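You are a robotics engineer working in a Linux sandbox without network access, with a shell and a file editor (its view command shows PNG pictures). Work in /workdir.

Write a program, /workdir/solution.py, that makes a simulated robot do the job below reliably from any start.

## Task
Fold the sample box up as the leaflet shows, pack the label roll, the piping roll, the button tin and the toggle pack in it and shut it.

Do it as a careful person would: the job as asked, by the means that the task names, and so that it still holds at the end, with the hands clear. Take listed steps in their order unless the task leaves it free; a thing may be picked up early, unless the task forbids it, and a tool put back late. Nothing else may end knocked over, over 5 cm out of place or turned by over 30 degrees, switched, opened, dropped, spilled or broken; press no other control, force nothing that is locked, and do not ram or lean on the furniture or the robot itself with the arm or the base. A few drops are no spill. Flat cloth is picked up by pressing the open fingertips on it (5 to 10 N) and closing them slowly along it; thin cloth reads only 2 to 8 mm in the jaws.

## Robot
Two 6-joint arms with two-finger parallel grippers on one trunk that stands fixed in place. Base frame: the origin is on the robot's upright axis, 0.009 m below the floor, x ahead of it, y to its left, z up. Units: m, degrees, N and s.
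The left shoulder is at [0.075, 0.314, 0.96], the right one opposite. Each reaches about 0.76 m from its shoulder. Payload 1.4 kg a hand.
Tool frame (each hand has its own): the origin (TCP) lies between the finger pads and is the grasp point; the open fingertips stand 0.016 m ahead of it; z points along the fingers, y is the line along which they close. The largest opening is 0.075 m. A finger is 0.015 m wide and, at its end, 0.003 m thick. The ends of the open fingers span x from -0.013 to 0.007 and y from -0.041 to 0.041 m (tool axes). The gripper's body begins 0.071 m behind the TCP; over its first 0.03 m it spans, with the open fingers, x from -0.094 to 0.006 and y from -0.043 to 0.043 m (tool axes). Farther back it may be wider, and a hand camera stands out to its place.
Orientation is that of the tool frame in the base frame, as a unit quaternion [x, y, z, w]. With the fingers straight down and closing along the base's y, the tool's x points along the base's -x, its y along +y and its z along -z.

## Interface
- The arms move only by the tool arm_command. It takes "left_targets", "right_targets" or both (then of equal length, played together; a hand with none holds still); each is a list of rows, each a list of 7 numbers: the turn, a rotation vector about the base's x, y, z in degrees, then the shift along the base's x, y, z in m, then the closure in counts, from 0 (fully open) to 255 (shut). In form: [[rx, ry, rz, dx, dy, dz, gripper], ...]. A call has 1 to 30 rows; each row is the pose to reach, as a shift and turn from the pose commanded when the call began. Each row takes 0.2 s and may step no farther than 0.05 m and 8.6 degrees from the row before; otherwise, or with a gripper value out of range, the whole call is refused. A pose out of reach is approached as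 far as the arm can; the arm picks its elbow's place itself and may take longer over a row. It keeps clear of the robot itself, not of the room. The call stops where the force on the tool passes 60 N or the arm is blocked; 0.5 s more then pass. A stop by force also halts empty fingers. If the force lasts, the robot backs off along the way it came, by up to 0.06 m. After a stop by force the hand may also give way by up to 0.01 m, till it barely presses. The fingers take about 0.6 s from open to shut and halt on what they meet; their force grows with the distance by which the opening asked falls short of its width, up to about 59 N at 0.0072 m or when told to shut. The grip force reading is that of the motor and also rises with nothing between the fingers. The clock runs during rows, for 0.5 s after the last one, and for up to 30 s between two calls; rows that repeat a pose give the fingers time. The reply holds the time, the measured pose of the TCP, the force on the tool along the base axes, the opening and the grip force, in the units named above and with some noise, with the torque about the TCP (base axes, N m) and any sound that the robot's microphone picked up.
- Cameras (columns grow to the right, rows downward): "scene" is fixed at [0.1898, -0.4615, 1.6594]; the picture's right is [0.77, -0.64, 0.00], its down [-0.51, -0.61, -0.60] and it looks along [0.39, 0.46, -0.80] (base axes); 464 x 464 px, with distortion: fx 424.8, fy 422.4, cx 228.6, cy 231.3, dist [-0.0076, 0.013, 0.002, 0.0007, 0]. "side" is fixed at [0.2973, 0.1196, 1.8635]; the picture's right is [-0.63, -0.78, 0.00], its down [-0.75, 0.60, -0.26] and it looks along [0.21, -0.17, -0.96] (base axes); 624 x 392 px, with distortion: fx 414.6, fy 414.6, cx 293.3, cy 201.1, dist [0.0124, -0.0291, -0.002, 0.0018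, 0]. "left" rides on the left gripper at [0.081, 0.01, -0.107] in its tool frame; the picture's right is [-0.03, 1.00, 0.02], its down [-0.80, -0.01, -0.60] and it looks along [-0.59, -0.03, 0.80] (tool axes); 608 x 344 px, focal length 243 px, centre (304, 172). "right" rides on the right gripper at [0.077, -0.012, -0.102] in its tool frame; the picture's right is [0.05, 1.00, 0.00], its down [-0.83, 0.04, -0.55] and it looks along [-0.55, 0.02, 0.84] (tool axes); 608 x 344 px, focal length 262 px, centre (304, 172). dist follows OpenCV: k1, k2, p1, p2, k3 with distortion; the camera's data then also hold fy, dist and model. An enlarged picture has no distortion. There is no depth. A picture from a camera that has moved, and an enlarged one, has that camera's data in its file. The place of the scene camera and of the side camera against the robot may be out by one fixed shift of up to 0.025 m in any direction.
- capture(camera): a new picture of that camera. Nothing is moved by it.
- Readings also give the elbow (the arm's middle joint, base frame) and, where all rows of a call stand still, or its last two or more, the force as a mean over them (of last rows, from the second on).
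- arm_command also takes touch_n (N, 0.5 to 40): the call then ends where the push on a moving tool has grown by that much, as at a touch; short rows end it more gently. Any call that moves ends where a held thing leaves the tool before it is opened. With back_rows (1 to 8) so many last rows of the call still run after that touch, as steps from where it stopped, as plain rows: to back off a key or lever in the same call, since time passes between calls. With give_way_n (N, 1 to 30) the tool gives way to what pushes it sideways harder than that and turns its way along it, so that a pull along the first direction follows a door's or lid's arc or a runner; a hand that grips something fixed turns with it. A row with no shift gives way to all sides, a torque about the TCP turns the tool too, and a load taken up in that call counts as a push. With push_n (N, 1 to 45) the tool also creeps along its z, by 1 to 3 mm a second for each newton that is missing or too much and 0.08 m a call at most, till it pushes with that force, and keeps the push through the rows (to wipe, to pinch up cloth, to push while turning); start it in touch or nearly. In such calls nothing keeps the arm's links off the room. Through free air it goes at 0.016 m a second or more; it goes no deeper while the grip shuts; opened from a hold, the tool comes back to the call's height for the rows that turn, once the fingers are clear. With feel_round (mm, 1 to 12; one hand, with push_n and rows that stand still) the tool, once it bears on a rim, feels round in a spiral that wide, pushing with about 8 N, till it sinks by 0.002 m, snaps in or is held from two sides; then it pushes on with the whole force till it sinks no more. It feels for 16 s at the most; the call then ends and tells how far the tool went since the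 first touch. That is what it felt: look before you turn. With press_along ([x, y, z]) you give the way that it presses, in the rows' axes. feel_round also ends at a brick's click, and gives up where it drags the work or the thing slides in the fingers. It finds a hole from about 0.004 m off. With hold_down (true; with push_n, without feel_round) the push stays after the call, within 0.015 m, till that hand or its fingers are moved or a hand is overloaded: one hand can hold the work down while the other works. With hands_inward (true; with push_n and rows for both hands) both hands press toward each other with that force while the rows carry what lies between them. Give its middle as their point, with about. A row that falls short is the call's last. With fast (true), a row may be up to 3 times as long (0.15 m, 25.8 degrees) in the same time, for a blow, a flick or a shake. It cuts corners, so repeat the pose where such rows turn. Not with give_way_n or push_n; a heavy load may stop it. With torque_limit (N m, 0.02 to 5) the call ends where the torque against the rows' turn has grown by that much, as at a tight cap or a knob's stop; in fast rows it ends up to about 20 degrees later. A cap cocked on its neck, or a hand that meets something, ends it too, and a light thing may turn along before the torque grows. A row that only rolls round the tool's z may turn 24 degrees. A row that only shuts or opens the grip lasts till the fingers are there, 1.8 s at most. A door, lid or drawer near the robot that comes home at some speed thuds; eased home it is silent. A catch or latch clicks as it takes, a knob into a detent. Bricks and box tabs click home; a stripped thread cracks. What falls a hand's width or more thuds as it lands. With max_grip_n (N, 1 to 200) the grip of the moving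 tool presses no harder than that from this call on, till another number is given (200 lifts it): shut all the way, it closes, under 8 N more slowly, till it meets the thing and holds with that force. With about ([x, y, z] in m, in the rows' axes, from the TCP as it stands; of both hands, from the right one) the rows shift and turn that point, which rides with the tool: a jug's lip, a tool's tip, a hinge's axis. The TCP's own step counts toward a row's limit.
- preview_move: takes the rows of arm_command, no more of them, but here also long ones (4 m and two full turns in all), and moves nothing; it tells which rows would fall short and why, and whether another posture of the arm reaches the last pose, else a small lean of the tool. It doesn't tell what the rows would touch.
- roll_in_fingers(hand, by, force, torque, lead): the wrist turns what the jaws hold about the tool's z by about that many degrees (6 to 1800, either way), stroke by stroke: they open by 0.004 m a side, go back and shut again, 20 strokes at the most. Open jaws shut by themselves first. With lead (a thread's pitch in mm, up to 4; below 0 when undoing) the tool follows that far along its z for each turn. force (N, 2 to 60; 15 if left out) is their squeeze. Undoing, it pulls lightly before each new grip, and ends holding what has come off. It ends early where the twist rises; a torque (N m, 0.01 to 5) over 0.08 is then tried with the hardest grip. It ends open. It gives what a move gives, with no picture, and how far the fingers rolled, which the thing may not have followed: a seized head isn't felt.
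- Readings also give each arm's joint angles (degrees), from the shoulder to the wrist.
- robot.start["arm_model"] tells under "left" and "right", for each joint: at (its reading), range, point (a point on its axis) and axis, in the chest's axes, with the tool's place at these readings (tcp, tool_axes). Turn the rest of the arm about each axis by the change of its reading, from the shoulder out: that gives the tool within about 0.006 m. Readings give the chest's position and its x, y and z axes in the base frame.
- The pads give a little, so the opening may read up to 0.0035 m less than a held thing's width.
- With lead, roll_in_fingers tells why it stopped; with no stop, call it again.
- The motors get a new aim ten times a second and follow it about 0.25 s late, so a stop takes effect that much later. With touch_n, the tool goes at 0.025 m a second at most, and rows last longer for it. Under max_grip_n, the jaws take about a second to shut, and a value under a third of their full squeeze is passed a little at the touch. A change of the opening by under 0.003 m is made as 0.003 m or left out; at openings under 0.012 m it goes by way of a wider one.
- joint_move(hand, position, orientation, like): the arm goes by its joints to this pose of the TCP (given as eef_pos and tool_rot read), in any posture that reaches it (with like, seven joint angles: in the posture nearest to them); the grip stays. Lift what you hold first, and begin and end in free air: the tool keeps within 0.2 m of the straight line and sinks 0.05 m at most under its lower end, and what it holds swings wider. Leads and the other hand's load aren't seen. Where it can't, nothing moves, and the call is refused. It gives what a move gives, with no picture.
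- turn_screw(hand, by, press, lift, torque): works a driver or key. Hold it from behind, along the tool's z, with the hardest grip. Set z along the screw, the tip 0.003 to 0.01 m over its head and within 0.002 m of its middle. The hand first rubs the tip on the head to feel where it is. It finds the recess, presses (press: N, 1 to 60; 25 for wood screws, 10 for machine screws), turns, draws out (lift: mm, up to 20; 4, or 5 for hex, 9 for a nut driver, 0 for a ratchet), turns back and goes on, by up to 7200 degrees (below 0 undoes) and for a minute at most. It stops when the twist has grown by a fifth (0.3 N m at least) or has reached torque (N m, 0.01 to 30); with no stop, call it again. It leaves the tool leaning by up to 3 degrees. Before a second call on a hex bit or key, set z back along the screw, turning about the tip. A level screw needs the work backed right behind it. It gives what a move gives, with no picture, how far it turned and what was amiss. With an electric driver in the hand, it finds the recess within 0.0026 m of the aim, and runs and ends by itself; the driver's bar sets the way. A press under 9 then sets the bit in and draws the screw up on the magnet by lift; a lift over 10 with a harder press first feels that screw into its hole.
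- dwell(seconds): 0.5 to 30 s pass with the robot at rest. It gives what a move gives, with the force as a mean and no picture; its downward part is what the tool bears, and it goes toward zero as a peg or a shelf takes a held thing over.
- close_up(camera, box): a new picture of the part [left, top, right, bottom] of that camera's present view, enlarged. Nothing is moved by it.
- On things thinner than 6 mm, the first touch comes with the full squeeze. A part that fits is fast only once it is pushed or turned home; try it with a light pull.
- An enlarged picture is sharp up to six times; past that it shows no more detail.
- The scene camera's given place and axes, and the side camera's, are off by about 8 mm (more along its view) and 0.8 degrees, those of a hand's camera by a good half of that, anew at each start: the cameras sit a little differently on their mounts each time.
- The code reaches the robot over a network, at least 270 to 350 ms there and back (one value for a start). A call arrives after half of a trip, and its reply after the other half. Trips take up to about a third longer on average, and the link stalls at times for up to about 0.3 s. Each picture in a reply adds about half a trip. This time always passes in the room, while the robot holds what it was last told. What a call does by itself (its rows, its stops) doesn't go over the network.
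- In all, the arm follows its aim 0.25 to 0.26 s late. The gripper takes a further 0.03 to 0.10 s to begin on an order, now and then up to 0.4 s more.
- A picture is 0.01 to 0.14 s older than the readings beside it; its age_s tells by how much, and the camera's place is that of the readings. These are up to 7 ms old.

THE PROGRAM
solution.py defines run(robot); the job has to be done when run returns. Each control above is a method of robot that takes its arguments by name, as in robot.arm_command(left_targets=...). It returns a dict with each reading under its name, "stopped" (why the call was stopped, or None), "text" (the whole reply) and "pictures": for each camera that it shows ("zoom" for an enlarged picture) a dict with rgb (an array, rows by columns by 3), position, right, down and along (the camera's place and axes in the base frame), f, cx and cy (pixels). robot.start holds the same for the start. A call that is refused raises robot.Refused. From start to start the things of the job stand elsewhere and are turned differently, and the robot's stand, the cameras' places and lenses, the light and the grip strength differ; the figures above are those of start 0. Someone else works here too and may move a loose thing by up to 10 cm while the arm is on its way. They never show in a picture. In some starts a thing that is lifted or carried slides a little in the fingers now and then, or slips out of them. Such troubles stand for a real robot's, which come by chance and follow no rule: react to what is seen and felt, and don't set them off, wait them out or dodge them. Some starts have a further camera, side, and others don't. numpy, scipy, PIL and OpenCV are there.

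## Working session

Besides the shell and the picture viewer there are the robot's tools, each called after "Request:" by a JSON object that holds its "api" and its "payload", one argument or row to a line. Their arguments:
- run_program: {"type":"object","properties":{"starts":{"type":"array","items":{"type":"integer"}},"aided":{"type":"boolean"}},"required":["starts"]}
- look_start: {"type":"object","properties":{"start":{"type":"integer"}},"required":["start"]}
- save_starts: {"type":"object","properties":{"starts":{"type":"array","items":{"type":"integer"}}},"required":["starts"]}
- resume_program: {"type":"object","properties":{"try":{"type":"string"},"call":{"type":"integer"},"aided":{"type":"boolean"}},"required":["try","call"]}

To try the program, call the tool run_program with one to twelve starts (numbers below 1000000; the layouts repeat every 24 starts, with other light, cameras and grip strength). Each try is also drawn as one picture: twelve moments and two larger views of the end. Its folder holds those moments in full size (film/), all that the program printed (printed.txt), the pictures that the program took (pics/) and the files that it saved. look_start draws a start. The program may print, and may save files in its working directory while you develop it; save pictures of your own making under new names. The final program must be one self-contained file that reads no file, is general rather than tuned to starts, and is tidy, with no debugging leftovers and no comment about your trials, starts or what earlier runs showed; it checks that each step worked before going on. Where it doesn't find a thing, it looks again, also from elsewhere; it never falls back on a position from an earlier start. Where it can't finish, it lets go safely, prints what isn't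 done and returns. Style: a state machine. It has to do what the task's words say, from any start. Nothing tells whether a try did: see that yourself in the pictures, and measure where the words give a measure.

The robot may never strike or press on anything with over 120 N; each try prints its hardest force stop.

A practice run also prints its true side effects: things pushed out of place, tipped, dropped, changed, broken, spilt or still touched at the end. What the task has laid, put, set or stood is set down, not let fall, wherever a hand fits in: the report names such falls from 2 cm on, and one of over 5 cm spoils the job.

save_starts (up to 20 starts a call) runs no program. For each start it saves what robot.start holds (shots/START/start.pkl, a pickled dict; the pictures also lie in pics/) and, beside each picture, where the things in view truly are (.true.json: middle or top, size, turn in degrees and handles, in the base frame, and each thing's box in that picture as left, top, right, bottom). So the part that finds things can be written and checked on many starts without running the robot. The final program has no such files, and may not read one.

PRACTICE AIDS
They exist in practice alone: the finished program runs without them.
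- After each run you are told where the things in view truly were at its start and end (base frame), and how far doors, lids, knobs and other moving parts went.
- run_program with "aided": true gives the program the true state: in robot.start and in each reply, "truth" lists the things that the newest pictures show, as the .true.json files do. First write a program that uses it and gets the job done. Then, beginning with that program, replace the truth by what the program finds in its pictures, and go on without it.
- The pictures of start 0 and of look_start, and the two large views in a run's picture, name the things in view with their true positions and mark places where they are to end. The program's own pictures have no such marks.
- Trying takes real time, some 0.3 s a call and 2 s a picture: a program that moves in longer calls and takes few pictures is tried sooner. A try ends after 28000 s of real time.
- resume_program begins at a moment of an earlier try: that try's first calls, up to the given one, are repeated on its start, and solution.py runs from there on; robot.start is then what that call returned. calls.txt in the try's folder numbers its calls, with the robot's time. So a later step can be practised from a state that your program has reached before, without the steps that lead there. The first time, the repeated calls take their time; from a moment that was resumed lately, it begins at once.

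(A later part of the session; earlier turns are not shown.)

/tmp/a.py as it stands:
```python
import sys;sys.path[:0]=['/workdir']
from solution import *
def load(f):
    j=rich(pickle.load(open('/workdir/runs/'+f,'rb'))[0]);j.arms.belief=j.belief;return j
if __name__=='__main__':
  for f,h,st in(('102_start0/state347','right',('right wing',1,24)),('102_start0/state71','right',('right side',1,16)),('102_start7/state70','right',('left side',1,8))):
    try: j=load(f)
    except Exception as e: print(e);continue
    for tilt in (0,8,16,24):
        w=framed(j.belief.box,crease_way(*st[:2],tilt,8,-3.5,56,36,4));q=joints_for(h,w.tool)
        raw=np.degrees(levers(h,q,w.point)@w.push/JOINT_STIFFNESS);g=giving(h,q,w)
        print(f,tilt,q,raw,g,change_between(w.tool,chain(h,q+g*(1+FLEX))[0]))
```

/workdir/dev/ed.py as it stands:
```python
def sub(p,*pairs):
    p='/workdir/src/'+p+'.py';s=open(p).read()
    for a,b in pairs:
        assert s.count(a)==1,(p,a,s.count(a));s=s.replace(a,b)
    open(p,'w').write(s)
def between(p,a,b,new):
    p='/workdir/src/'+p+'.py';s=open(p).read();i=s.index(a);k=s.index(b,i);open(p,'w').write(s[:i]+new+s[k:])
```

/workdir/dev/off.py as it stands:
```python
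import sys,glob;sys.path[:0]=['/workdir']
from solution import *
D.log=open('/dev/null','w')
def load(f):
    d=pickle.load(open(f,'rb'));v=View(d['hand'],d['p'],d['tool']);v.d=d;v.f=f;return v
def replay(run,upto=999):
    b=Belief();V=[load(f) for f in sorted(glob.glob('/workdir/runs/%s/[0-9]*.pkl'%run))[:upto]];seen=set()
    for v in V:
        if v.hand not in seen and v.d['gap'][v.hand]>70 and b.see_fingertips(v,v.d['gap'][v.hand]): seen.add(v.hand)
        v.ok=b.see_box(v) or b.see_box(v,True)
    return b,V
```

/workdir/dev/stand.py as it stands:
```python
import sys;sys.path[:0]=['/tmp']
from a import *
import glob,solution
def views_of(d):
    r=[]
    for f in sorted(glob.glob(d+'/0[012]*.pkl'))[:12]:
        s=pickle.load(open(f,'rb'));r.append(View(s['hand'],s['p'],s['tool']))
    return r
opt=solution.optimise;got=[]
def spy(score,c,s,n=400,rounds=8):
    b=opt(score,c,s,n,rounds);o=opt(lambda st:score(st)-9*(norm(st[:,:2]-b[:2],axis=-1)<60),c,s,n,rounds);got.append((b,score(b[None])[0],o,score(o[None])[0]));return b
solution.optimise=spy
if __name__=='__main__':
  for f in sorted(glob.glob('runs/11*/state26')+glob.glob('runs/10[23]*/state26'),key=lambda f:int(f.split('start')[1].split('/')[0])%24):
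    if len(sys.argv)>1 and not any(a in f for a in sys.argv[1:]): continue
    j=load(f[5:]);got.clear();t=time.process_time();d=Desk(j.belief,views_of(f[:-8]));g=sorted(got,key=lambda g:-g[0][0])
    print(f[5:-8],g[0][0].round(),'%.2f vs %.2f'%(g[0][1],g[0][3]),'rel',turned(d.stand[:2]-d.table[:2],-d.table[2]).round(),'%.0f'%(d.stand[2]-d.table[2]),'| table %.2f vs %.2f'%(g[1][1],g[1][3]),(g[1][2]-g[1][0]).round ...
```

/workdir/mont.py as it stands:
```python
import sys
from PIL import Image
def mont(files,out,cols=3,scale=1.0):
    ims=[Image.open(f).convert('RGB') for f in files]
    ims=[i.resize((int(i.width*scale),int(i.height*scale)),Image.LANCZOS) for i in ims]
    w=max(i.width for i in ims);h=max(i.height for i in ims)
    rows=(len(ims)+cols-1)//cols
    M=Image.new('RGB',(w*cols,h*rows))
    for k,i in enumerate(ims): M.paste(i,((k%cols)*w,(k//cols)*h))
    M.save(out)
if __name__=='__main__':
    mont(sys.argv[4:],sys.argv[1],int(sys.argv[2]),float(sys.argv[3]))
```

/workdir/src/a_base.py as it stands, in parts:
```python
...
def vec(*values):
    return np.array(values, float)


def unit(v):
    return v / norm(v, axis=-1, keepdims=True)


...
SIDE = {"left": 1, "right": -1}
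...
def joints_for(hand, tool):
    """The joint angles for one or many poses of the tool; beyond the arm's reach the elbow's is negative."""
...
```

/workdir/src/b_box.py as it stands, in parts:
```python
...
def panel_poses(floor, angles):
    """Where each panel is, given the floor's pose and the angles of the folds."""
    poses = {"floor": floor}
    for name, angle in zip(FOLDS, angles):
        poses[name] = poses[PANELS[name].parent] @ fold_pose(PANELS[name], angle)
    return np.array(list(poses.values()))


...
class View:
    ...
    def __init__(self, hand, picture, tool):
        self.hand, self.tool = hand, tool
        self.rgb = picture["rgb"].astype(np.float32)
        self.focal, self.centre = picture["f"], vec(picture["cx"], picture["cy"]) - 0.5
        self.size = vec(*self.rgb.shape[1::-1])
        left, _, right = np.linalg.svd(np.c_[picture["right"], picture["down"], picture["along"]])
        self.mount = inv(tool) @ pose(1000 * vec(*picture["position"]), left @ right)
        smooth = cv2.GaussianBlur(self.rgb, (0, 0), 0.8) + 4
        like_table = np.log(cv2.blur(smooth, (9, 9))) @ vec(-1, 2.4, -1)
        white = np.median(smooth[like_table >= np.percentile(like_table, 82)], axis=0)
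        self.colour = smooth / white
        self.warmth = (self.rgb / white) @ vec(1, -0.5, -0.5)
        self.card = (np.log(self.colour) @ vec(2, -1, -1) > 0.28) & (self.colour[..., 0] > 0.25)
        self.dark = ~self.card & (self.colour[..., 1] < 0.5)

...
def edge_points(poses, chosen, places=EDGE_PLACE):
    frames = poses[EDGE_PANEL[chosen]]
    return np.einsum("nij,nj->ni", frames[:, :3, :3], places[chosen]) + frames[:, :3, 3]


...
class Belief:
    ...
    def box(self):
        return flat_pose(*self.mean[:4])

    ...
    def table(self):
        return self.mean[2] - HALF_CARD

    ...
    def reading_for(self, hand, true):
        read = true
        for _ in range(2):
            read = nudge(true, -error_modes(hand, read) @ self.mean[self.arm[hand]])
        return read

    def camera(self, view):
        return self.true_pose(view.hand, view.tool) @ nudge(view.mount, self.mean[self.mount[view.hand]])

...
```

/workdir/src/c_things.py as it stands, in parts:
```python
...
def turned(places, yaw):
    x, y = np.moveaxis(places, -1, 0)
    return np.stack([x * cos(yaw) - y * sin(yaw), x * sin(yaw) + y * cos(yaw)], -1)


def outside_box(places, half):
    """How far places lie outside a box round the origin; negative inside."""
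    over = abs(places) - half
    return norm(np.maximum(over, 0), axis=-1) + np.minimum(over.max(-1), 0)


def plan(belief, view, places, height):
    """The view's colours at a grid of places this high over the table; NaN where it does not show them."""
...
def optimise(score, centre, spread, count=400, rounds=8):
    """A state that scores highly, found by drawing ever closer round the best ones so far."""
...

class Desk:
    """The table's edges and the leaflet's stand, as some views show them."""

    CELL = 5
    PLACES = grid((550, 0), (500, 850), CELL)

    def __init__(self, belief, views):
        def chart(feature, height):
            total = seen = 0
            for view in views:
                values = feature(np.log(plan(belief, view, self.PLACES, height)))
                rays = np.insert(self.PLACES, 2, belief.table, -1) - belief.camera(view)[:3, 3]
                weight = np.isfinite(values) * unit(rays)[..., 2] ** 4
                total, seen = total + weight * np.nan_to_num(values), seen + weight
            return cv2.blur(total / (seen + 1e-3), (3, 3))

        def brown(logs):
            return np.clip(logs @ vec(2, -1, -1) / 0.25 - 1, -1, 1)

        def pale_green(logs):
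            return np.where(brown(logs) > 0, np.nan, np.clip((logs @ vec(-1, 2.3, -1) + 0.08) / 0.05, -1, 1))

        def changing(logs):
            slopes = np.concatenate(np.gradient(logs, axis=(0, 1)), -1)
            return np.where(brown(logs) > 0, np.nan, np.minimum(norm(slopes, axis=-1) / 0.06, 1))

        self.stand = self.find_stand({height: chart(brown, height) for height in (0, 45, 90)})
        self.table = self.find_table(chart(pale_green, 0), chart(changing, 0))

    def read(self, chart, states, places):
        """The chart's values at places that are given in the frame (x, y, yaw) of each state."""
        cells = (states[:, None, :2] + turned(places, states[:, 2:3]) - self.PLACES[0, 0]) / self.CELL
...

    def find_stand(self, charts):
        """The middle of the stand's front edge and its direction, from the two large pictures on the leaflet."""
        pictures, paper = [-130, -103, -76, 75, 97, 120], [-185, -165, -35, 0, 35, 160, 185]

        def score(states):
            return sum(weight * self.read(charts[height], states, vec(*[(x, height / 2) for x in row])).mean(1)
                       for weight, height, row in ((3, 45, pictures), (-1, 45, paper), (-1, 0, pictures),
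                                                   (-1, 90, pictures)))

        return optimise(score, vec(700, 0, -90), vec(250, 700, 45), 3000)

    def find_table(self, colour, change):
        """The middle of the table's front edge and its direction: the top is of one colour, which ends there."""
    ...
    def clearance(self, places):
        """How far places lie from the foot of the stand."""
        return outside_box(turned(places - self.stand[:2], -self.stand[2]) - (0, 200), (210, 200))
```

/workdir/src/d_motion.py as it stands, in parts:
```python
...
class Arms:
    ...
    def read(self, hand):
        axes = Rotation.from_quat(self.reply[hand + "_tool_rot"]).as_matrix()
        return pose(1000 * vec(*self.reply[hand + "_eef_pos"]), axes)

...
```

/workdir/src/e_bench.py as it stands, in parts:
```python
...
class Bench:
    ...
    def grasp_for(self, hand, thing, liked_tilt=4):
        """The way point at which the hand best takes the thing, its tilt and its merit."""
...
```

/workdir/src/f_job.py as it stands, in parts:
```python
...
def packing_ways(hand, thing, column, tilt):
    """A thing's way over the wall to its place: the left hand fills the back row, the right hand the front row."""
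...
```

View /tmp/m.png

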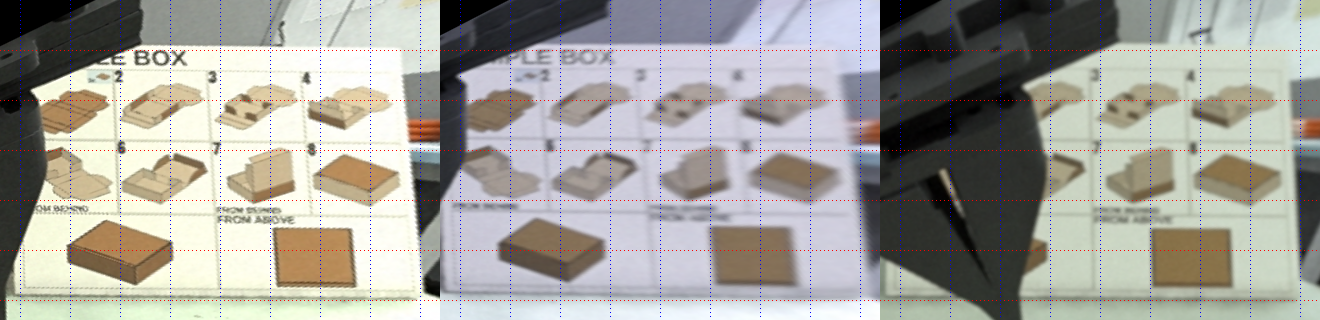

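```bash
cd /workdir && python3 - <<'E'
import sys;sys.path[:0]=['dev']
from ed import *
sub('c_things',
('''        self.stand = self.find_stand({height: chart(brown, height) for height in (0, 45, 90)})
        self.table = self.find_table(chart(pale_green, 0), chart(changing, 0))
''','''        self.table = self.find_table(chart(pale_green, 0), chart(changing, 0))
        blank = edge_points(panel_poses(belief.box, belief.mean[4:]), slice(None, None, 20))[:, :2]
        self.stand = self.find_stand({height: chart(brown, height) for height in (0, 45, 90, 125)}, blank)
'''),
('''    def find_stand(self, charts):
        """The middle of the stand's front edge and its direction, from the two large pictures on the leaflet."""
        pictures, paper = [-130, -103, -76, 75, 97, 120], [-185, -165, -35, 0, 35, 160, 185]

        def score(states):
            return sum(weight * self.read(charts[height], states, vec(*[(x, height / 2) for x in row])).mean(1)
                       for weight, height, row in ((3, 45, pictures), (-1, 45, paper), (-1, 0, pictures),
                                                   (-1, 90, pictures)))

        return optimise(score, vec(700, 0, -90), vec(250, 700, 45), 3000)
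''','''    def find_stand(self, charts, blank):
        """The middle of the stand's front edge and its direction, from the lower pictures on the leaflet."""
        large, paper = [-130, -103, -76, 75, 97, 120], [-185, -165, -35, 0, 35, 160, 185]
        rows = (3, 45, large), (-1, 45, paper), (-1, 0, large), (-1, 90, large), (1, 125, [-145, -55, 42, 137])

        def score(states):
            return sum(weight * self.read(charts[height], states, vec(*[(x, height / 2) for x in row])).mean(1)
                       for weight, height, row in rows) + np.minimum(0, off_stand(states[:, None], blank).min(1) / 30)

        spots = self.table[:2] + turned(vec(*[(x, 400) for x in range(-450, 451, 150)]), self.table[2])
        found = vec(*[optimise(score, vec(*spot, self.table[2]), vec(160, 90, 35), 500) for spot in spots])
        return found[score(found).argmax()]
'''),
('''        return outside_box(turned(places - self.stand[:2], -self.stand[2]) - (0, 200), (210, 200))
''','''        return off_stand(self.stand, places)
'''),
('''class Desk:
''','''def off_stand(stand, places):
    return outside_box(turned(places - stand[..., :2], -stand[..., 2]) - (0, 200), (210, 200))


class Desk:
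'''))
s=open('dev/stand.py').read()
s=s[:s.index("if __name__")]+'''if __name__=='__main__':
  for f in sorted(glob.glob('runs/1[1-9]*/state26')+glob.glob('runs/10[23]*/state26'),key=lambda f:int(f.split('start')[1].split('/')[0])%24):
    if len(sys.argv)>1 and not any(a in f for a in sys.argv[1:]): continue
    j=load(f[5:]);got.clear();d=Desk(j.belief,views_of(f[:-8]));c=[(g[i+1],g[i]) for g in got[1:] for i in(0,2)]
    print(f[5:-8],d.stand.round(),(d.stand-j.desk.stand).round(),'%.2f vs %.2f'%(max(g[1] for g in got[1:]),max(s for s,b in c if norm(b[:2]-d.stand[:2])>70)),flush=True)
'''
open('dev/stand.py','w').write(s)
E
./build "ticks=200,fails=4,idle=9" && python3 dev/stand.py
```

```text
110_start0 [ 792. -144.  -92.] [-3.  0. -1.] 5.17 vs 2.71
103_start0 [ 796. -145.  -89.] [ 1. -0. -0.] 5.18 vs 2.41
102_start0 [ 788. -144.  -93.] [-10.   1.  -3.] 5.21 vs 2.66
116_start25 [ 579. -448.  -94.] [ 0.  0. -0.] 5.05 vs 2.88
103_start1 [ 584. -449.  -92.] [ 2. -5.  1.] 5.53 vs 4.29
110_start2 [ 489. -465. -103.] [ 2.  5. -0.] 6.12 vs 2.93
116_start27 [ 655. -376.  -87.] [-0.  0. -0.] 5.61 vs 3.41
116_start28 [ 722. -333.  -66.] [  8. -13.   3.] 5.30 vs 2.53
110_start4 [ 726. -326.  -66.] [-1. -0.  0.] 5.51 vs 2.45
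110_start5 [ 602. -424.  -71.] [25. -6. 12.] 5.06 vs 2.61
110_start6 [ 597. -477. -107.] [-4.  7.  4.] 5.31 vs 2.40
110_start31 [ 609. -210.  -91.] [-0. -0. -0.] 5.80 vs 3.15
116_start55 [ 607. -204.  -92.] [ 0. -0.  0.] 5.33 vs 2.49
102_start7 [ 603. -209.  -92.] [ 1. -5.  1.] 5.45 vs 3.41
103_start8 [ 583. -534.  -92.] [ 6. -4. -1.] 5.45 vs 3.73
116_start33 [ 667. -352.  -61.] [2. 0. 0.] 5.62 vs 3.38
102_start9 [ 666. -349.  -63.] [-0. -0.  0.] 5.35 vs 3.20
116_start34 [ 640. -336.  -74.] [  67. -188.   -9.] 3.10 vs 2.55
102_start10 [ 640. -329.  -76.] [ 0. -0.  0.] 5.66 vs 2.99
103_start11 [ 592. -402.  -97.] [15. -7.  7.] 5.49 vs 3.25
```

```bash
cd /workdir && cat > /tmp/c.py <<'E'
import sys;sys.path[:0]=['dev']
from stand import *
large, paper = [-130, -103, -76, 75, 97, 120], [-185, -165, -35, 0, 35, 160, 185]
for r,st in(('116_start34',vec(640,-332,-75)),('110_start5',vec(577.5,-418.6,-82.8))):
    j=load(r+'/state26');vs=views_of('runs/'+r)
    for i,v in enumerate(vs):
        o=[]
        for h,row in((45,large),(45,paper),(0,large),(90,large)):
            P=(st[:2]+turned(vec(*[(x,h/2) for x in row]),st[2]))[None];c=np.log(plan(j.belief,v,P,h))[0]@vec(2,-1,-1);o.append(' '.join('.' if x!=x else '%.0f'%(100*x) for x in c))
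        w=unit(vec(*st[:2],j.belief.table)-j.belief.camera(v)[:3,3])[2]**4
        if any(ch.isdigit() for ch in ''.join(o)): print(r,i,'%.3f'%w,' | '.join(o))
E
python3 /tmp/c.py; grep -E "TIPS" runs/116*/log.txt | cut -c1-90 | grep False
```

```text
116_start34 1 0.005 59 67 63 58 73 68 | 7 12 7 7 6 9 6 | -0 1 0 2 1 1 | 7 7 8 7 7 8
116_start34 2 0.008 . . . . . . | 7 7 . . . . . | -1 -1 0 . . . | . . . . . .
116_start34 6 0.112 . . . . . . | . . . . 7 . . | . . . . . . | . . . . . .
116_start34 7 0.054 . . . . . . | . . . . . . . | -1 . . . . . | . . . . . .
116_start34 8 0.015 -6 7 5 6 5 7 | -60 -60 -61 -60 -62 -61 -61 | -67 -67 -67 -64 -64 -63 | -61 -60 -61 -61 -61 -61
116_start34 9 0.413 62 68 . . . . | 8 6 . . . . . | -1 -1 -0 . . . | . . . . . .
116_start34 10 0.153 60 73 71 . . . | 7 7 8 7 . . . | -1 1 0 . . . | 8 8 9 . . .
110_start5 0 0.033 . 54 . . . . | . 3 . . . . . | . . . 5 5 5 | . . . . . .
110_start5 1 0.003 32 51 10 -0 -2 -8 | . . 8 31 4 -34 -38 | 3 4 4 3 4 4 | . . 6 -1 -2 -7
110_start5 2 0.006 . . . . . . | . 8 . . . . . | 2 . . . . . | . . . . . .
110_start5 6 0.106 . 67 68 . . . | . . 6 6 . . . | 4 -0 0 . . . | . 6 6 . . .
110_start5 7 0.058 . . . . . . | 7 6 . . . . . | . . . . . . | . . . . . .
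110_start5 8 0.013 57 71 64 20 6 2 | 6 7 7 7 71 -4 -4 | 3 2 1 4 4 4 | 6 6 7 7 7 1
110_start5 9 0.564 58 60 69 . . . | 6 6 . . . . . | 0 -1 0 . . . | 7 . . . . .
110_start5 10 0.151 57 70 68 . . . | 6 6 . . . . . | 1 -0 1 . . . | 8 6 6 . . .
110_start5 11 0.183 . . . 72 70 68 | . . . . . 6 3 | . . . 2 1 1 | . . . . . .
runs/116_start25/log.txt:4 TIPS False [0. 0. 0. 0. 0. 0.]
runs/116_start34/log.txt:16 TIPS False [0. 0. 0. 0. 0. 0.]
```

```bash
cd /workdir; cat > dev/white.py <<'E'
import glob,pickle,sys,cv2,numpy as np
Ws=[(-1,2.4,-1),(-1.1,2.2,-.55),(-1.3,2.2,-.4),(-1.4,2,-.1)]
for d in sorted(g for a in sys.argv[1:] for g in glob.glob('runs/%s*'%a)):
    R={'left':[],'right':[]}
    for f in sorted(glob.glob(d+'/[0-9]*.pkl')):
        s=pickle.load(open(f,'rb'));sm=cv2.GaussianBlur(s['p']['rgb'].astype(np.float32),(0,0),.8)+4;L=np.log(cv2.blur(sm,(9,9)))[::3,::3];sm=sm[::3,::3];o=[]
        for w in Ws:
            t=L@w;c=np.log(np.median(sm[t>=np.percentile(t,82)],0));o.append(c[0]-c[2])
        R[s['hand']].append([int(f[-7:-4])]+o)
    out=[[] for w in Ws]
    for r in R.values():
        r=np.array(r)
        for i in range(len(Ws)): e=r[:,i+1]-np.median(r[:,1:]);out[i]+=['%d:%+.0f'%(n,100*x) for n,x in zip(r[:,0],e) if abs(x)>.09]
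    print(d[5:],*[' '.join(o[:5])+'(%d) |'%len(o) for o in out])
E
python3 dev/white.py 116 110
```

```text
110_start0 239:+35(1) | (0) | (0) | (0) |
110_start2 (0) | (0) | (0) | (0) |
110_start31 (0) | (0) | (0) | (0) |
110_start4 (0) | (0) | (0) | (0) |
110_start5 (0) | (0) | (0) | (0) |
110_start6 (0) | (0) | (0) | (0) |
116_start25 (0) | (0) | (0) | (0) |
116_start27 231:+9(1) | (0) | (0) | (0) |
116_start28 20:+23 220:+37 265:+10(3) | (0) | (0) | (0) |
116_start33 (0) | (0) | (0) | (0) |
116_start34 20:+49 26:+47 28:+48(3) | (0) | (0) | (0) |
116_start55 (0) | (0) | (0) | (0) |
```

```bash
cd /workdir && python3 - <<'E'
import sys;sys.path[:0]=['dev']
from ed import *
sub('b_box',('vec(-1, 2.4, -1)','vec(-1.3, 2.2, -0.4)'))
sub('c_things',(', (1, 125, [-145, -55, 42, 137])',''),('(0, 45, 90, 125)','(0, 45, 90)'),('from the lower pictures','from the two large pictures'))
E
./build "ticks=200,fails=4,idle=9" && python3 dev/stand.py 116_start34 110_start6 110_start5 103_start1; grep -E "^(33[4-9]|34[0-9]|35[0-4]) " runs/116_start25/log.txt | cut -c1-130;grep -E "MISS" runs/116*/log.txt | cut -c10-100; cat dev/ov.py
```

```text
103_start1 [ 581. -445.  -93.] [-0. -1. -0.] 5.37 vs 4.33
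110_start5 [ 578. -418.  -83.] [ 1.  0. -0.] 5.09 vs 3.12
110_start6 [ 602. -484. -111.] [0. 0. 0.] 5.19 vs 2.78
116_start34 [ 639. -329.  -76.] [  66. -181.  -11.] 5.05 vs 2.81
103_start11 [ 577. -396. -104.] [-0. -0. -0.] 4.88 vs 3.06
334 crease:34 | 
335 crease:36 l[-58 192  66] g74/0 | lw=47
336 SEE l  q0.93 moved [-1  0  0] err [-10   0   3   0] rbe+3
336 STROKE left left wing 1 0 47
337 crease:18 l[-39 194  39] g74/0 | 
338 crease:19 l[-41 192   1] g74/0 F[ 0  0 -4] | 
339 crease:32 l[-40 189   3] g66/0 F[  4   0 -27] | lw=50
340 crease:33 l[-36 189   3] g10/0 F[  4   0 -27] | lw=169
341 crease:34 | 
342 crease:36 l[ 66 193  66] g75/0 | lw=100
343 MISS l  q0.59 moved [0 0 0] err [-10   0   3   0] rbe+3
343 MISS l  q0.57 moved [0 0 0] err [-10   0   3   0] rbe+3
343 MISS l search q0.58 moved [0 0 0] err [-10   0   3   0] rbe+3
344 let_go:5 l[ 65 193  67] g75/0 | 
345 let_go:5 | 
346 let_go:14 l[ 65 193  67] g75/0 | 
347 let_go:16 | 
348 let_go:17 | 
349 view_from:3 | 
350 SEE l  q1.00 moved [ 0 -1  0] err [-10   1   4   0] rbe+3
351 find_box:8 | 
352 view_from:3 | 
353 SEE r  q1.00 moved [-1  0  0] err [-9  1  4  0]
354 find_box:8 | 
start25/log.txt:343 MISS l  q0.59 moved [0 0 0] err [-10   0   3   0] rbe+3
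start25/log.txt:343 MISS l  q0.57 moved [0 0 0] err [-10   0   3   0] rbe+3
start25/log.txt:343 MISS l search q0.58 moved [0 0 0] err [-10   0   3   0] rbe+3
start25/log.txt:431 MISS l  q0.58 moved [0 0 0] err [-11  -1   2  -1]
start25/log.txt:523 MISS l  q0.41 moved [0 0 0] err [-7  1  2  0] lbe+4
start27/log.txt:344 MISS l  q0.52 moved [0 0 0] err [-7 -5  3 -1] rbe+3 rw+3
start27/log.txt:344 MISS l  q0.54 moved [0 0 0] err [-7 -5  3 -1] rbe+3 rw+3
start27/log.txt:344 MISS l search q0.51 moved [0 0 0] err [-7 -5  3 -1] rbe+3 rw+3
start27/log.txt:432 MISS l  q0.63 moved [0 0 0] err [-9 -5  3 -1] lw-41
start27/log.txt:458 MISS l  q0.48 moved [0 0 0] err [-17   5   3  -1] bw+4 rbe-6 lbe+3 lw-4
start28/log.txt:343 MISS l  q0.69 moved [0 0 0] err [-10  -4   3   0]
start28/log.txt:513 MISS l  q0.62 moved [0 0 0] err [-9 -3  2  0] lbe+3
start33/log.txt:422 MISS r  q0.51 moved [0 0 0] err [-11 -13   0  -3] ls+3
start55/log.txt:24 MISS r  q0.00 moved [0 0 0] err [6 3 1 0]
start55/log.txt:375 MISS l  q0.57 moved [0 0 0] err [5 4 3 0]
start55/log.txt:375 MISS l  q0.54 moved [0 0 0] err [5 4 3 0]
start55/log.txt:375 MISS l search q0.53 moved [0 0 0] err [5 4 3 0]
start55/log.txt:554 MISS l  q0.62 moved [0 0 0] err [8 2 3 0]
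# python3 dev/ov.py run n n n ... -> v/a.png with the fitted outline (refits from the saved prior); n may be run:n
import sys;sys.path[:0]=['/workdir/dev']
from off import *
D.log=sys.stdout
def prior(v):
    b=Belief();b.mean=v.d['mean'].copy();b.cov=v.d['cov'].copy();D.truth=D.seen=v.d['truth'];return b
def draw(b,v):
    im=np.clip(v.rgb,0,255).astype('u1').copy()
    for f,p in zip(panel_poses(inv(b.camera(v))@b.box,b.mean[4:]),PANELS.values()):
        cv2.polylines(im,[np.round(8*v.pixels(apply(f,p.outline))).astype('i4')],True,(255,0,255),1,cv2.LINE_AA,3)
    for s in(1,-1):
        cv2.circle(im,tuple(np.round(v.pixels(apply(inv(nudge(v.mount,b.mean[b.mount[v.hand]])),vec(6,s*(v.d['gap'][v.hand]/2+1.3),16)))).astype(int).tolist()),2,(0,255,0),1)
    return im
if __name__=='__main__':
    ims=[]
    for n in sys.argv[2:]:
        r,n=n.split(':') if ':' in n else (sys.argv[1],n)
        v=load(glob.glob('/workdir/runs/%s*/%03d.pkl'%(r,int(n)))[0] if len(r)==3 else '/workdir/runs/%s/%03d.pkl'%(r,int(n)));b=prior(v);D.n=n;b.see_box(v) or b.see_box(v,True);ims.append(draw(b,v))
    ims+=[0*ims[0]]*(len(ims)%2 if len(ims)>1 else 0)
    Image.fromarray(np.vstack([np.hstack(ims[i:i+2]) for i in range(0,len(ims),2)])).save('/workdir/v/a.png')
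```

```bash
cd /workdir && python3 dev/ov.py 116_start25 343 431 523 116_start27:458 | cut -c1-90
```

```text
343 MISS l  q0.59 moved [0 0 0] err [-10  -1   3  -1] rbe+3
343 MISS l search q0.61 moved [0 0 0] err [-10  -1   3  -1] rbe+3
431 MISS l  q0.58 moved [0 0 0] err [-11  -1   2   0] lw-13
431 SEE l search q0.81 moved [-1  0 -1] err [-11  -1   1   0] lbe+6 lw-28
523 MISS l  q0.41 moved [0 0 0] err [-7  1  2  0] rbe-4 lbe+4
523 SEE l search q0.96 moved [ 0  0 -1] err [-7  0  2  0] f-4 rfe-3 rbe+4 lbe-4
458 MISS l  q0.48 moved [0 0 0] err [-17   5   3  -1] bw+4 rbe-6 lbe+3 lw-43
458 MISS l search q0.51 moved [0 0 0] err [-17   5   3  -1] bw+4 rbe-6 lbe+3 lw-43
```

View /workdir/v/a.png

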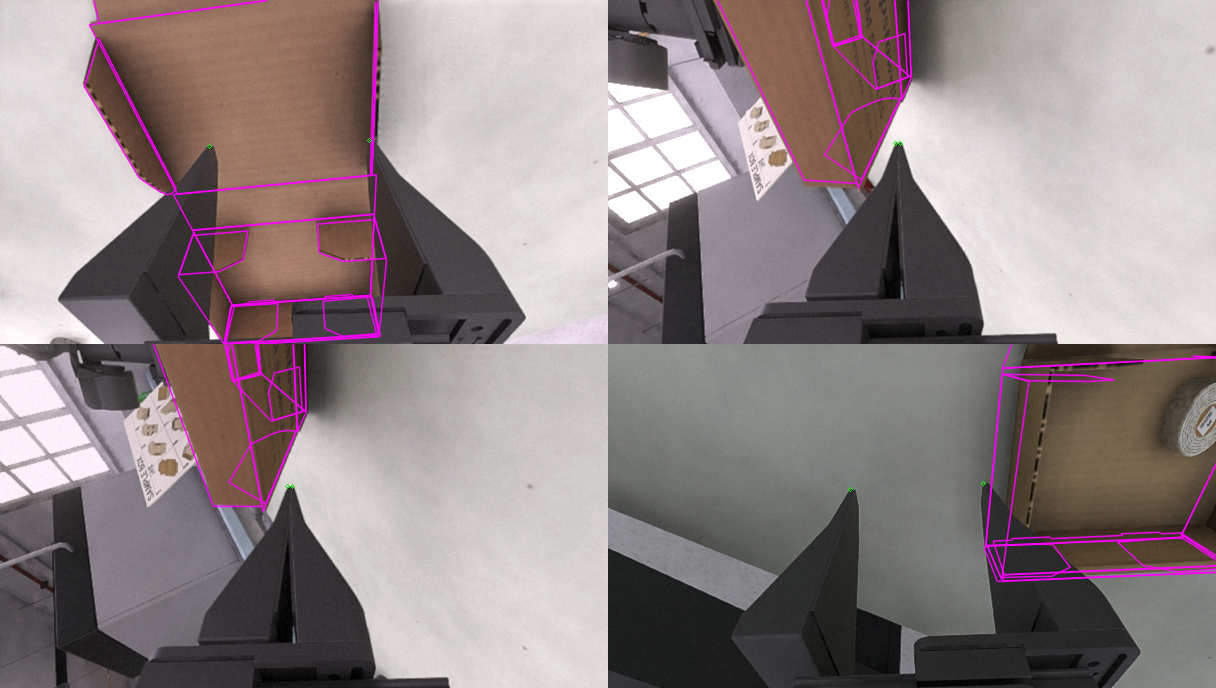

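```bash
cd /workdir && sed -n '/^class OutlineFit/,$p' src/b_box.py
```

```text
class OutlineFit:
    """Fits a state (box pose, folds, mount error, tool error) with a Gaussian prior to one view."""

    def __init__(self, view, prior, cov):
        self.view, self.prior, self.cov = view, prior, cov

    def poses(self, state):
        camera = nudge(self.view.tool, state[-6:]) @ nudge(self.view.mount, state[-12:-6])
        return panel_poses(inv(camera) @ flat_pose(*state[:4]), state[4:-12])

    def overlap(self, state):
        model, card = silhouette(self.view, self.poses(state), 4), self.view.card[::4, ::4]
        return np.count_nonzero(model & card) / (1 + np.count_nonzero(model & ~self.view.dark[::4, ::4] | card))

    def credit(self, result):
        """A fit's quality, less a little for folds that are not where they were expected."""
        quality, state, _ = result
        surprise = abs(state - self.prior)[4:Belief.BOX] / np.sqrt(np.diag(self.cov))[4:Belief.BOX]
        return quality - 0.015 * min(surprise.max(), 4)

    def fold_starts(self):
        """The prior, and the same with the folds that are in doubt anywhere from flat to beyond their prior."""
        spread = np.sqrt(np.diag(self.cov))
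        spread[:4] = spread[Belief.BOX:] = spread[spread < 6] = 0
        furthest = np.where(spread, self.prior + spread, 0)
        parts = np.linspace(0, 1, int(np.ceil(furthest.max() / 9)))
        return [self.prior, *(np.where(spread, part * furthest, self.prior) for part in parts)]

    def likely_starts(self):
        """A few states whose silhouettes cover the card well, found by random search."""
        random = np.random.default_rng(0)
        spread = np.sqrt(np.diag(self.cov)) * (np.arange(len(self.prior)) < Belief.BOX)

        def best(states, count):
            return sorted(states, key=self.overlap)[-count:]

        def around(state, scale, count):
            return [state, *(state + scale * random.normal(size=(count, len(state))))]

        starts = best(around(self.prior, spread, 600), 24)
        for scale, kept in ((30, 24), (20, 20), (15, 16), (12, 12), (8, 8), (5, 6), (3, 5)):
            scale = np.minimum(spread / 2, np.where(np.arange(len(spread)) == 3, scale / 2, scale))
            starts = best([best(around(start, scale, 25), 1)[0] for start in starts], kept)
        return starts

    def refine(self, state):
        """Gives the share of the outline that fits, the fitted state and its covariance."""
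        view, stiffness, prior = self.view, inv(self.cov), self.prior.copy()
        prior[4:Belief.BOX] = state[4:Belief.BOX]
        for reach in (36, 26, 18, 12, 8, 5, 4, 4):
            chosen, normals, found, sought = match_outline(view, self.poses(state), reach)
            if len(chosen) < 25:
                return 0, state, self.cov

            def misses(trial):
                return ((found - view.pixels(edge_points(self.poses(trial), chosen))) * normals).sum(1)

            miss = misses(state)
            slope = np.transpose([miss - misses(state + 0.01 * step) for step in np.eye(len(state))]) / 0.01
            move = np.zeros(len(state))
            for _ in range(4):
                weight = (1 + ((miss - slope @ move) / (0.25 * reach)) ** 2) ** -1.5 / (0.4 * reach) ** 2
                information = slope.T @ (slope * weight[:, None]) + stiffness
                move = np.linalg.solve(information, slope.T @ (weight * miss) + stiffness @ (prior - state))
            state = state + move
        return np.count_nonzero(abs(miss - slope @ move) < 2) / max(sought, 50), state, inv(information)
```

```bash
cd /workdir; cd runs/116_start33; ls 4[3-9]*.png 5*.png | tr '\n' ' '; cd ../..; python3 mont.py /tmp/m.png 2 0.9 runs/116_start33/{484,494,508,511}.png; cat dev/off.py; cat dev/inbox.py
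```

```text
432.png 435.png 442.png 447.png 449.png 452.png 459.png 464.png 466.png 470.png 477.png 482.png 484.png 487.png 494.png 508.png 511.png 514.png 516.png 518.png 523.png 526.png 529.png 531.png 533.png 538.png 541.png 544.png 546.png 548.png 553.png 556.png 559.png 561.png 563.png import sys,glob;sys.path[:0]=['/workdir']
from solution import *
D.log=open('/dev/null','w')
def load(f):
    d=pickle.load(open(f,'rb'));v=View(d['hand'],d['p'],d['tool']);v.d=d;v.f=f;return v
def replay(run,upto=999):
    b=Belief();V=[load(f) for f in sorted(glob.glob('/workdir/runs/%s/[0-9]*.pkl'%run))[:upto]];seen=set()
    for v in V:
        if v.hand not in seen and v.d['gap'][v.hand]>70 and b.see_fingertips(v,v.d['gap'][v.hand]): seen.add(v.hand)
        v.ok=b.see_box(v) or b.see_box(v,True)
    return b,V
import sys,glob,pickle,numpy as np
for r in sys.argv[1:]:
    last=None;print(r)
    for f in sorted(glob.glob('/workdir/runs/%s/[0-9]*.pkl'%r))[-32:]:
        d=pickle.load(open(f,'rb'));b=d['box'];o={}
        for k in('label roll','piping roll','button tin','toggle pack'):
            t=d['truth'][k];c=(complex(*t['centre'][:2])*1000-complex(*b[:2]))*np.exp(-1j*np.radians(b[3]))
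            if abs(c)<90:o[k[:3]]=(round(c.real),round(c.imag),round(t['centre'][2]*1000-b[2]))
        if o and(last is None or o.keys()!=last.keys() or np.abs(np.array([*o.values()])-[*last.values()]).max()>2): print(' ',f[-7:-4],o,'err',(d['mean'][:2]-b[:2]).round());last=o
```

View /tmp/m.png

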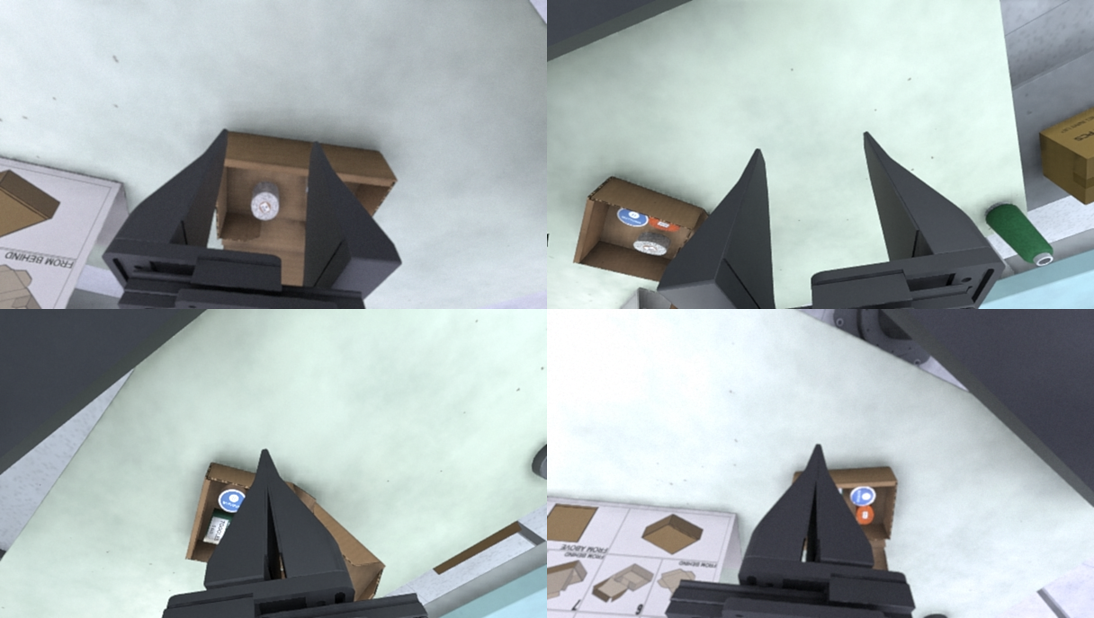

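```bash
cd /workdir && grep -n "JOINT_RANGE\|^import\|^from" src/a_base.py; sed -n '/^def slack/,/^def levers/p' src/a_base.py; cat > /tmp/c.py <<'E'
import sys;sys.path[:0]=['/tmp']
from a import *
j=load('116_start33/state485');tilt=j.grasp_for('right','toggle pack')[1];print(tilt)
for w in packing_ways('right','toggle pack',1,tilt):
    T=j.belief.box@w.tool;print(joints_for('right',T),joints_for('right',j.belief.reading_for('right',T)))
print(load('116_start33/state499').arms.reply['right_joint angles'])
print([q['range'] for q in pickle.load(open('shots/0/start.pkl','rb'))['arm_model']['right']['joints']])
for r in('116_start25','116_start27','116_start28','116_start33','116_start34','116_start55','110_start0','110_start2','110_start4','110_start5','110_start6'):
    b=load(r+'/state26').belief;print(r,*[b.mean[b.arm[h]][:6]*[1,1,1,2,2,2] for h in SIDE])
E
python3 /tmp/c.py; grep -h "out of reach" runs/{09[5-9],1}*/log.txt | sed 's/.*|//' | cut -c1-220 | tail -6
```

```text
6:from collections import Counter, namedtuple
7:from contextlib import suppress
8:from itertools import product
10:import cv2
11:import numpy as np
12:from numpy.linalg import inv, norm
13:from scipy.ndimage import gaussian_filter1d, map_coordinates
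14:from scipy.spatial.transform import Rotation
106:JOINT_RANGE = vec([-148, -88, 25, -88, 2, -118], [173, 118, 175, 88, 178, 118])
161:    return np.minimum(np.minimum(joints - JOINT_RANGE[0], JOINT_RANGE[1] - joints).min(-1), spare / 3)
def slack(hand, tool):
    """How far the joints stay from their stops, with 3 mm of spare reach as a degree; negative out of reach."""
    joints = joints_for(hand, tool)
    spare = (UPPER_ARM + FOREARM) * (0.996 - cos((joints[..., 2] - ELBOW_BEND) / 2))
    return np.minimum(np.minimum(joints - JOINT_RANGE[0], JOINT_RANGE[1] - joints).min(-1), spare / 3)


def balls_of(hand, tool):
    """The middles of the balls that cover the wrist's motor, the forearm's end, the gripper and its camera."""
    wrist, radial, link, hinge = wrist_of(hand, tool)
    arm = [25 * hinge, -27 * hinge, -79 * hinge, -55 * link, -WRIST * link - 70 * radial]
    gripper = [tool[..., :3, :3] @ point for point in vec([-30, 0, 86], [25, 0, 86], [135, 0, 56])]
    return SHOULDER[hand] + wrist[..., None, :] + np.stack(arm + gripper, -2)


def space_between(left, right):
    """How far the arms stay apart with their tools at these poses."""
    offsets = balls_of("left", left)[..., None, :] - balls_of("right", right)[..., None, :, :]
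    return (norm(offsets, axis=-1) - BALL_RADII - BALL_RADII[:, None]).min((-2, -1))


def levers(hand, joints, point):
0
[ 41.9  25.2 109.9  44.9  90.  -83.6] [ 43.2  25.  109.2  42.5  89.  -82.1]
[ 41.   46.1  75.1  58.9  90.  -84.5] [ 42.3  45.8  74.5  56.4  89.1 -83.1]
[ 41.   50.8  79.2  50.1  90.  -84.5] [ 42.4  50.5  78.5  47.7  89.1 -83. ]
[ 41.   51.2  79.4  49.4  90.  -84.5] [ 42.4  51.   78.7  47.   89.1 -83. ]
[42.3, 50.1, 0.0, 79.6, 46.3, 89.1, -83.9]
 box[431   9 750 -51   0] right hand out of reach, approached as far as the arm can: row 1 (row 1: the arm can't take that pose from this posture; short by 0.0 m and 3.0 degrees)
  left hand out of reach, approached as far as the arm can: row 2 (row 2: the arm would meet the robot's body; short by 0.01 m and 0.0 degrees)Traceback (most recent call last):
  File "/tmp/c.py", line 7, in <module>
    print([q['range'] for q in pickle.load(open('shots/0/start.pkl','rb'))['arm_model']['right']['joints']])
                               ~~~~~~~~~~~~~~~~~~~~~~~~~~~~~~~~~~~~~~~~~~~~~~~~~~~~~~~~~~~~~~~~~^^^^^^^^^^
KeyError: 'joints'
```

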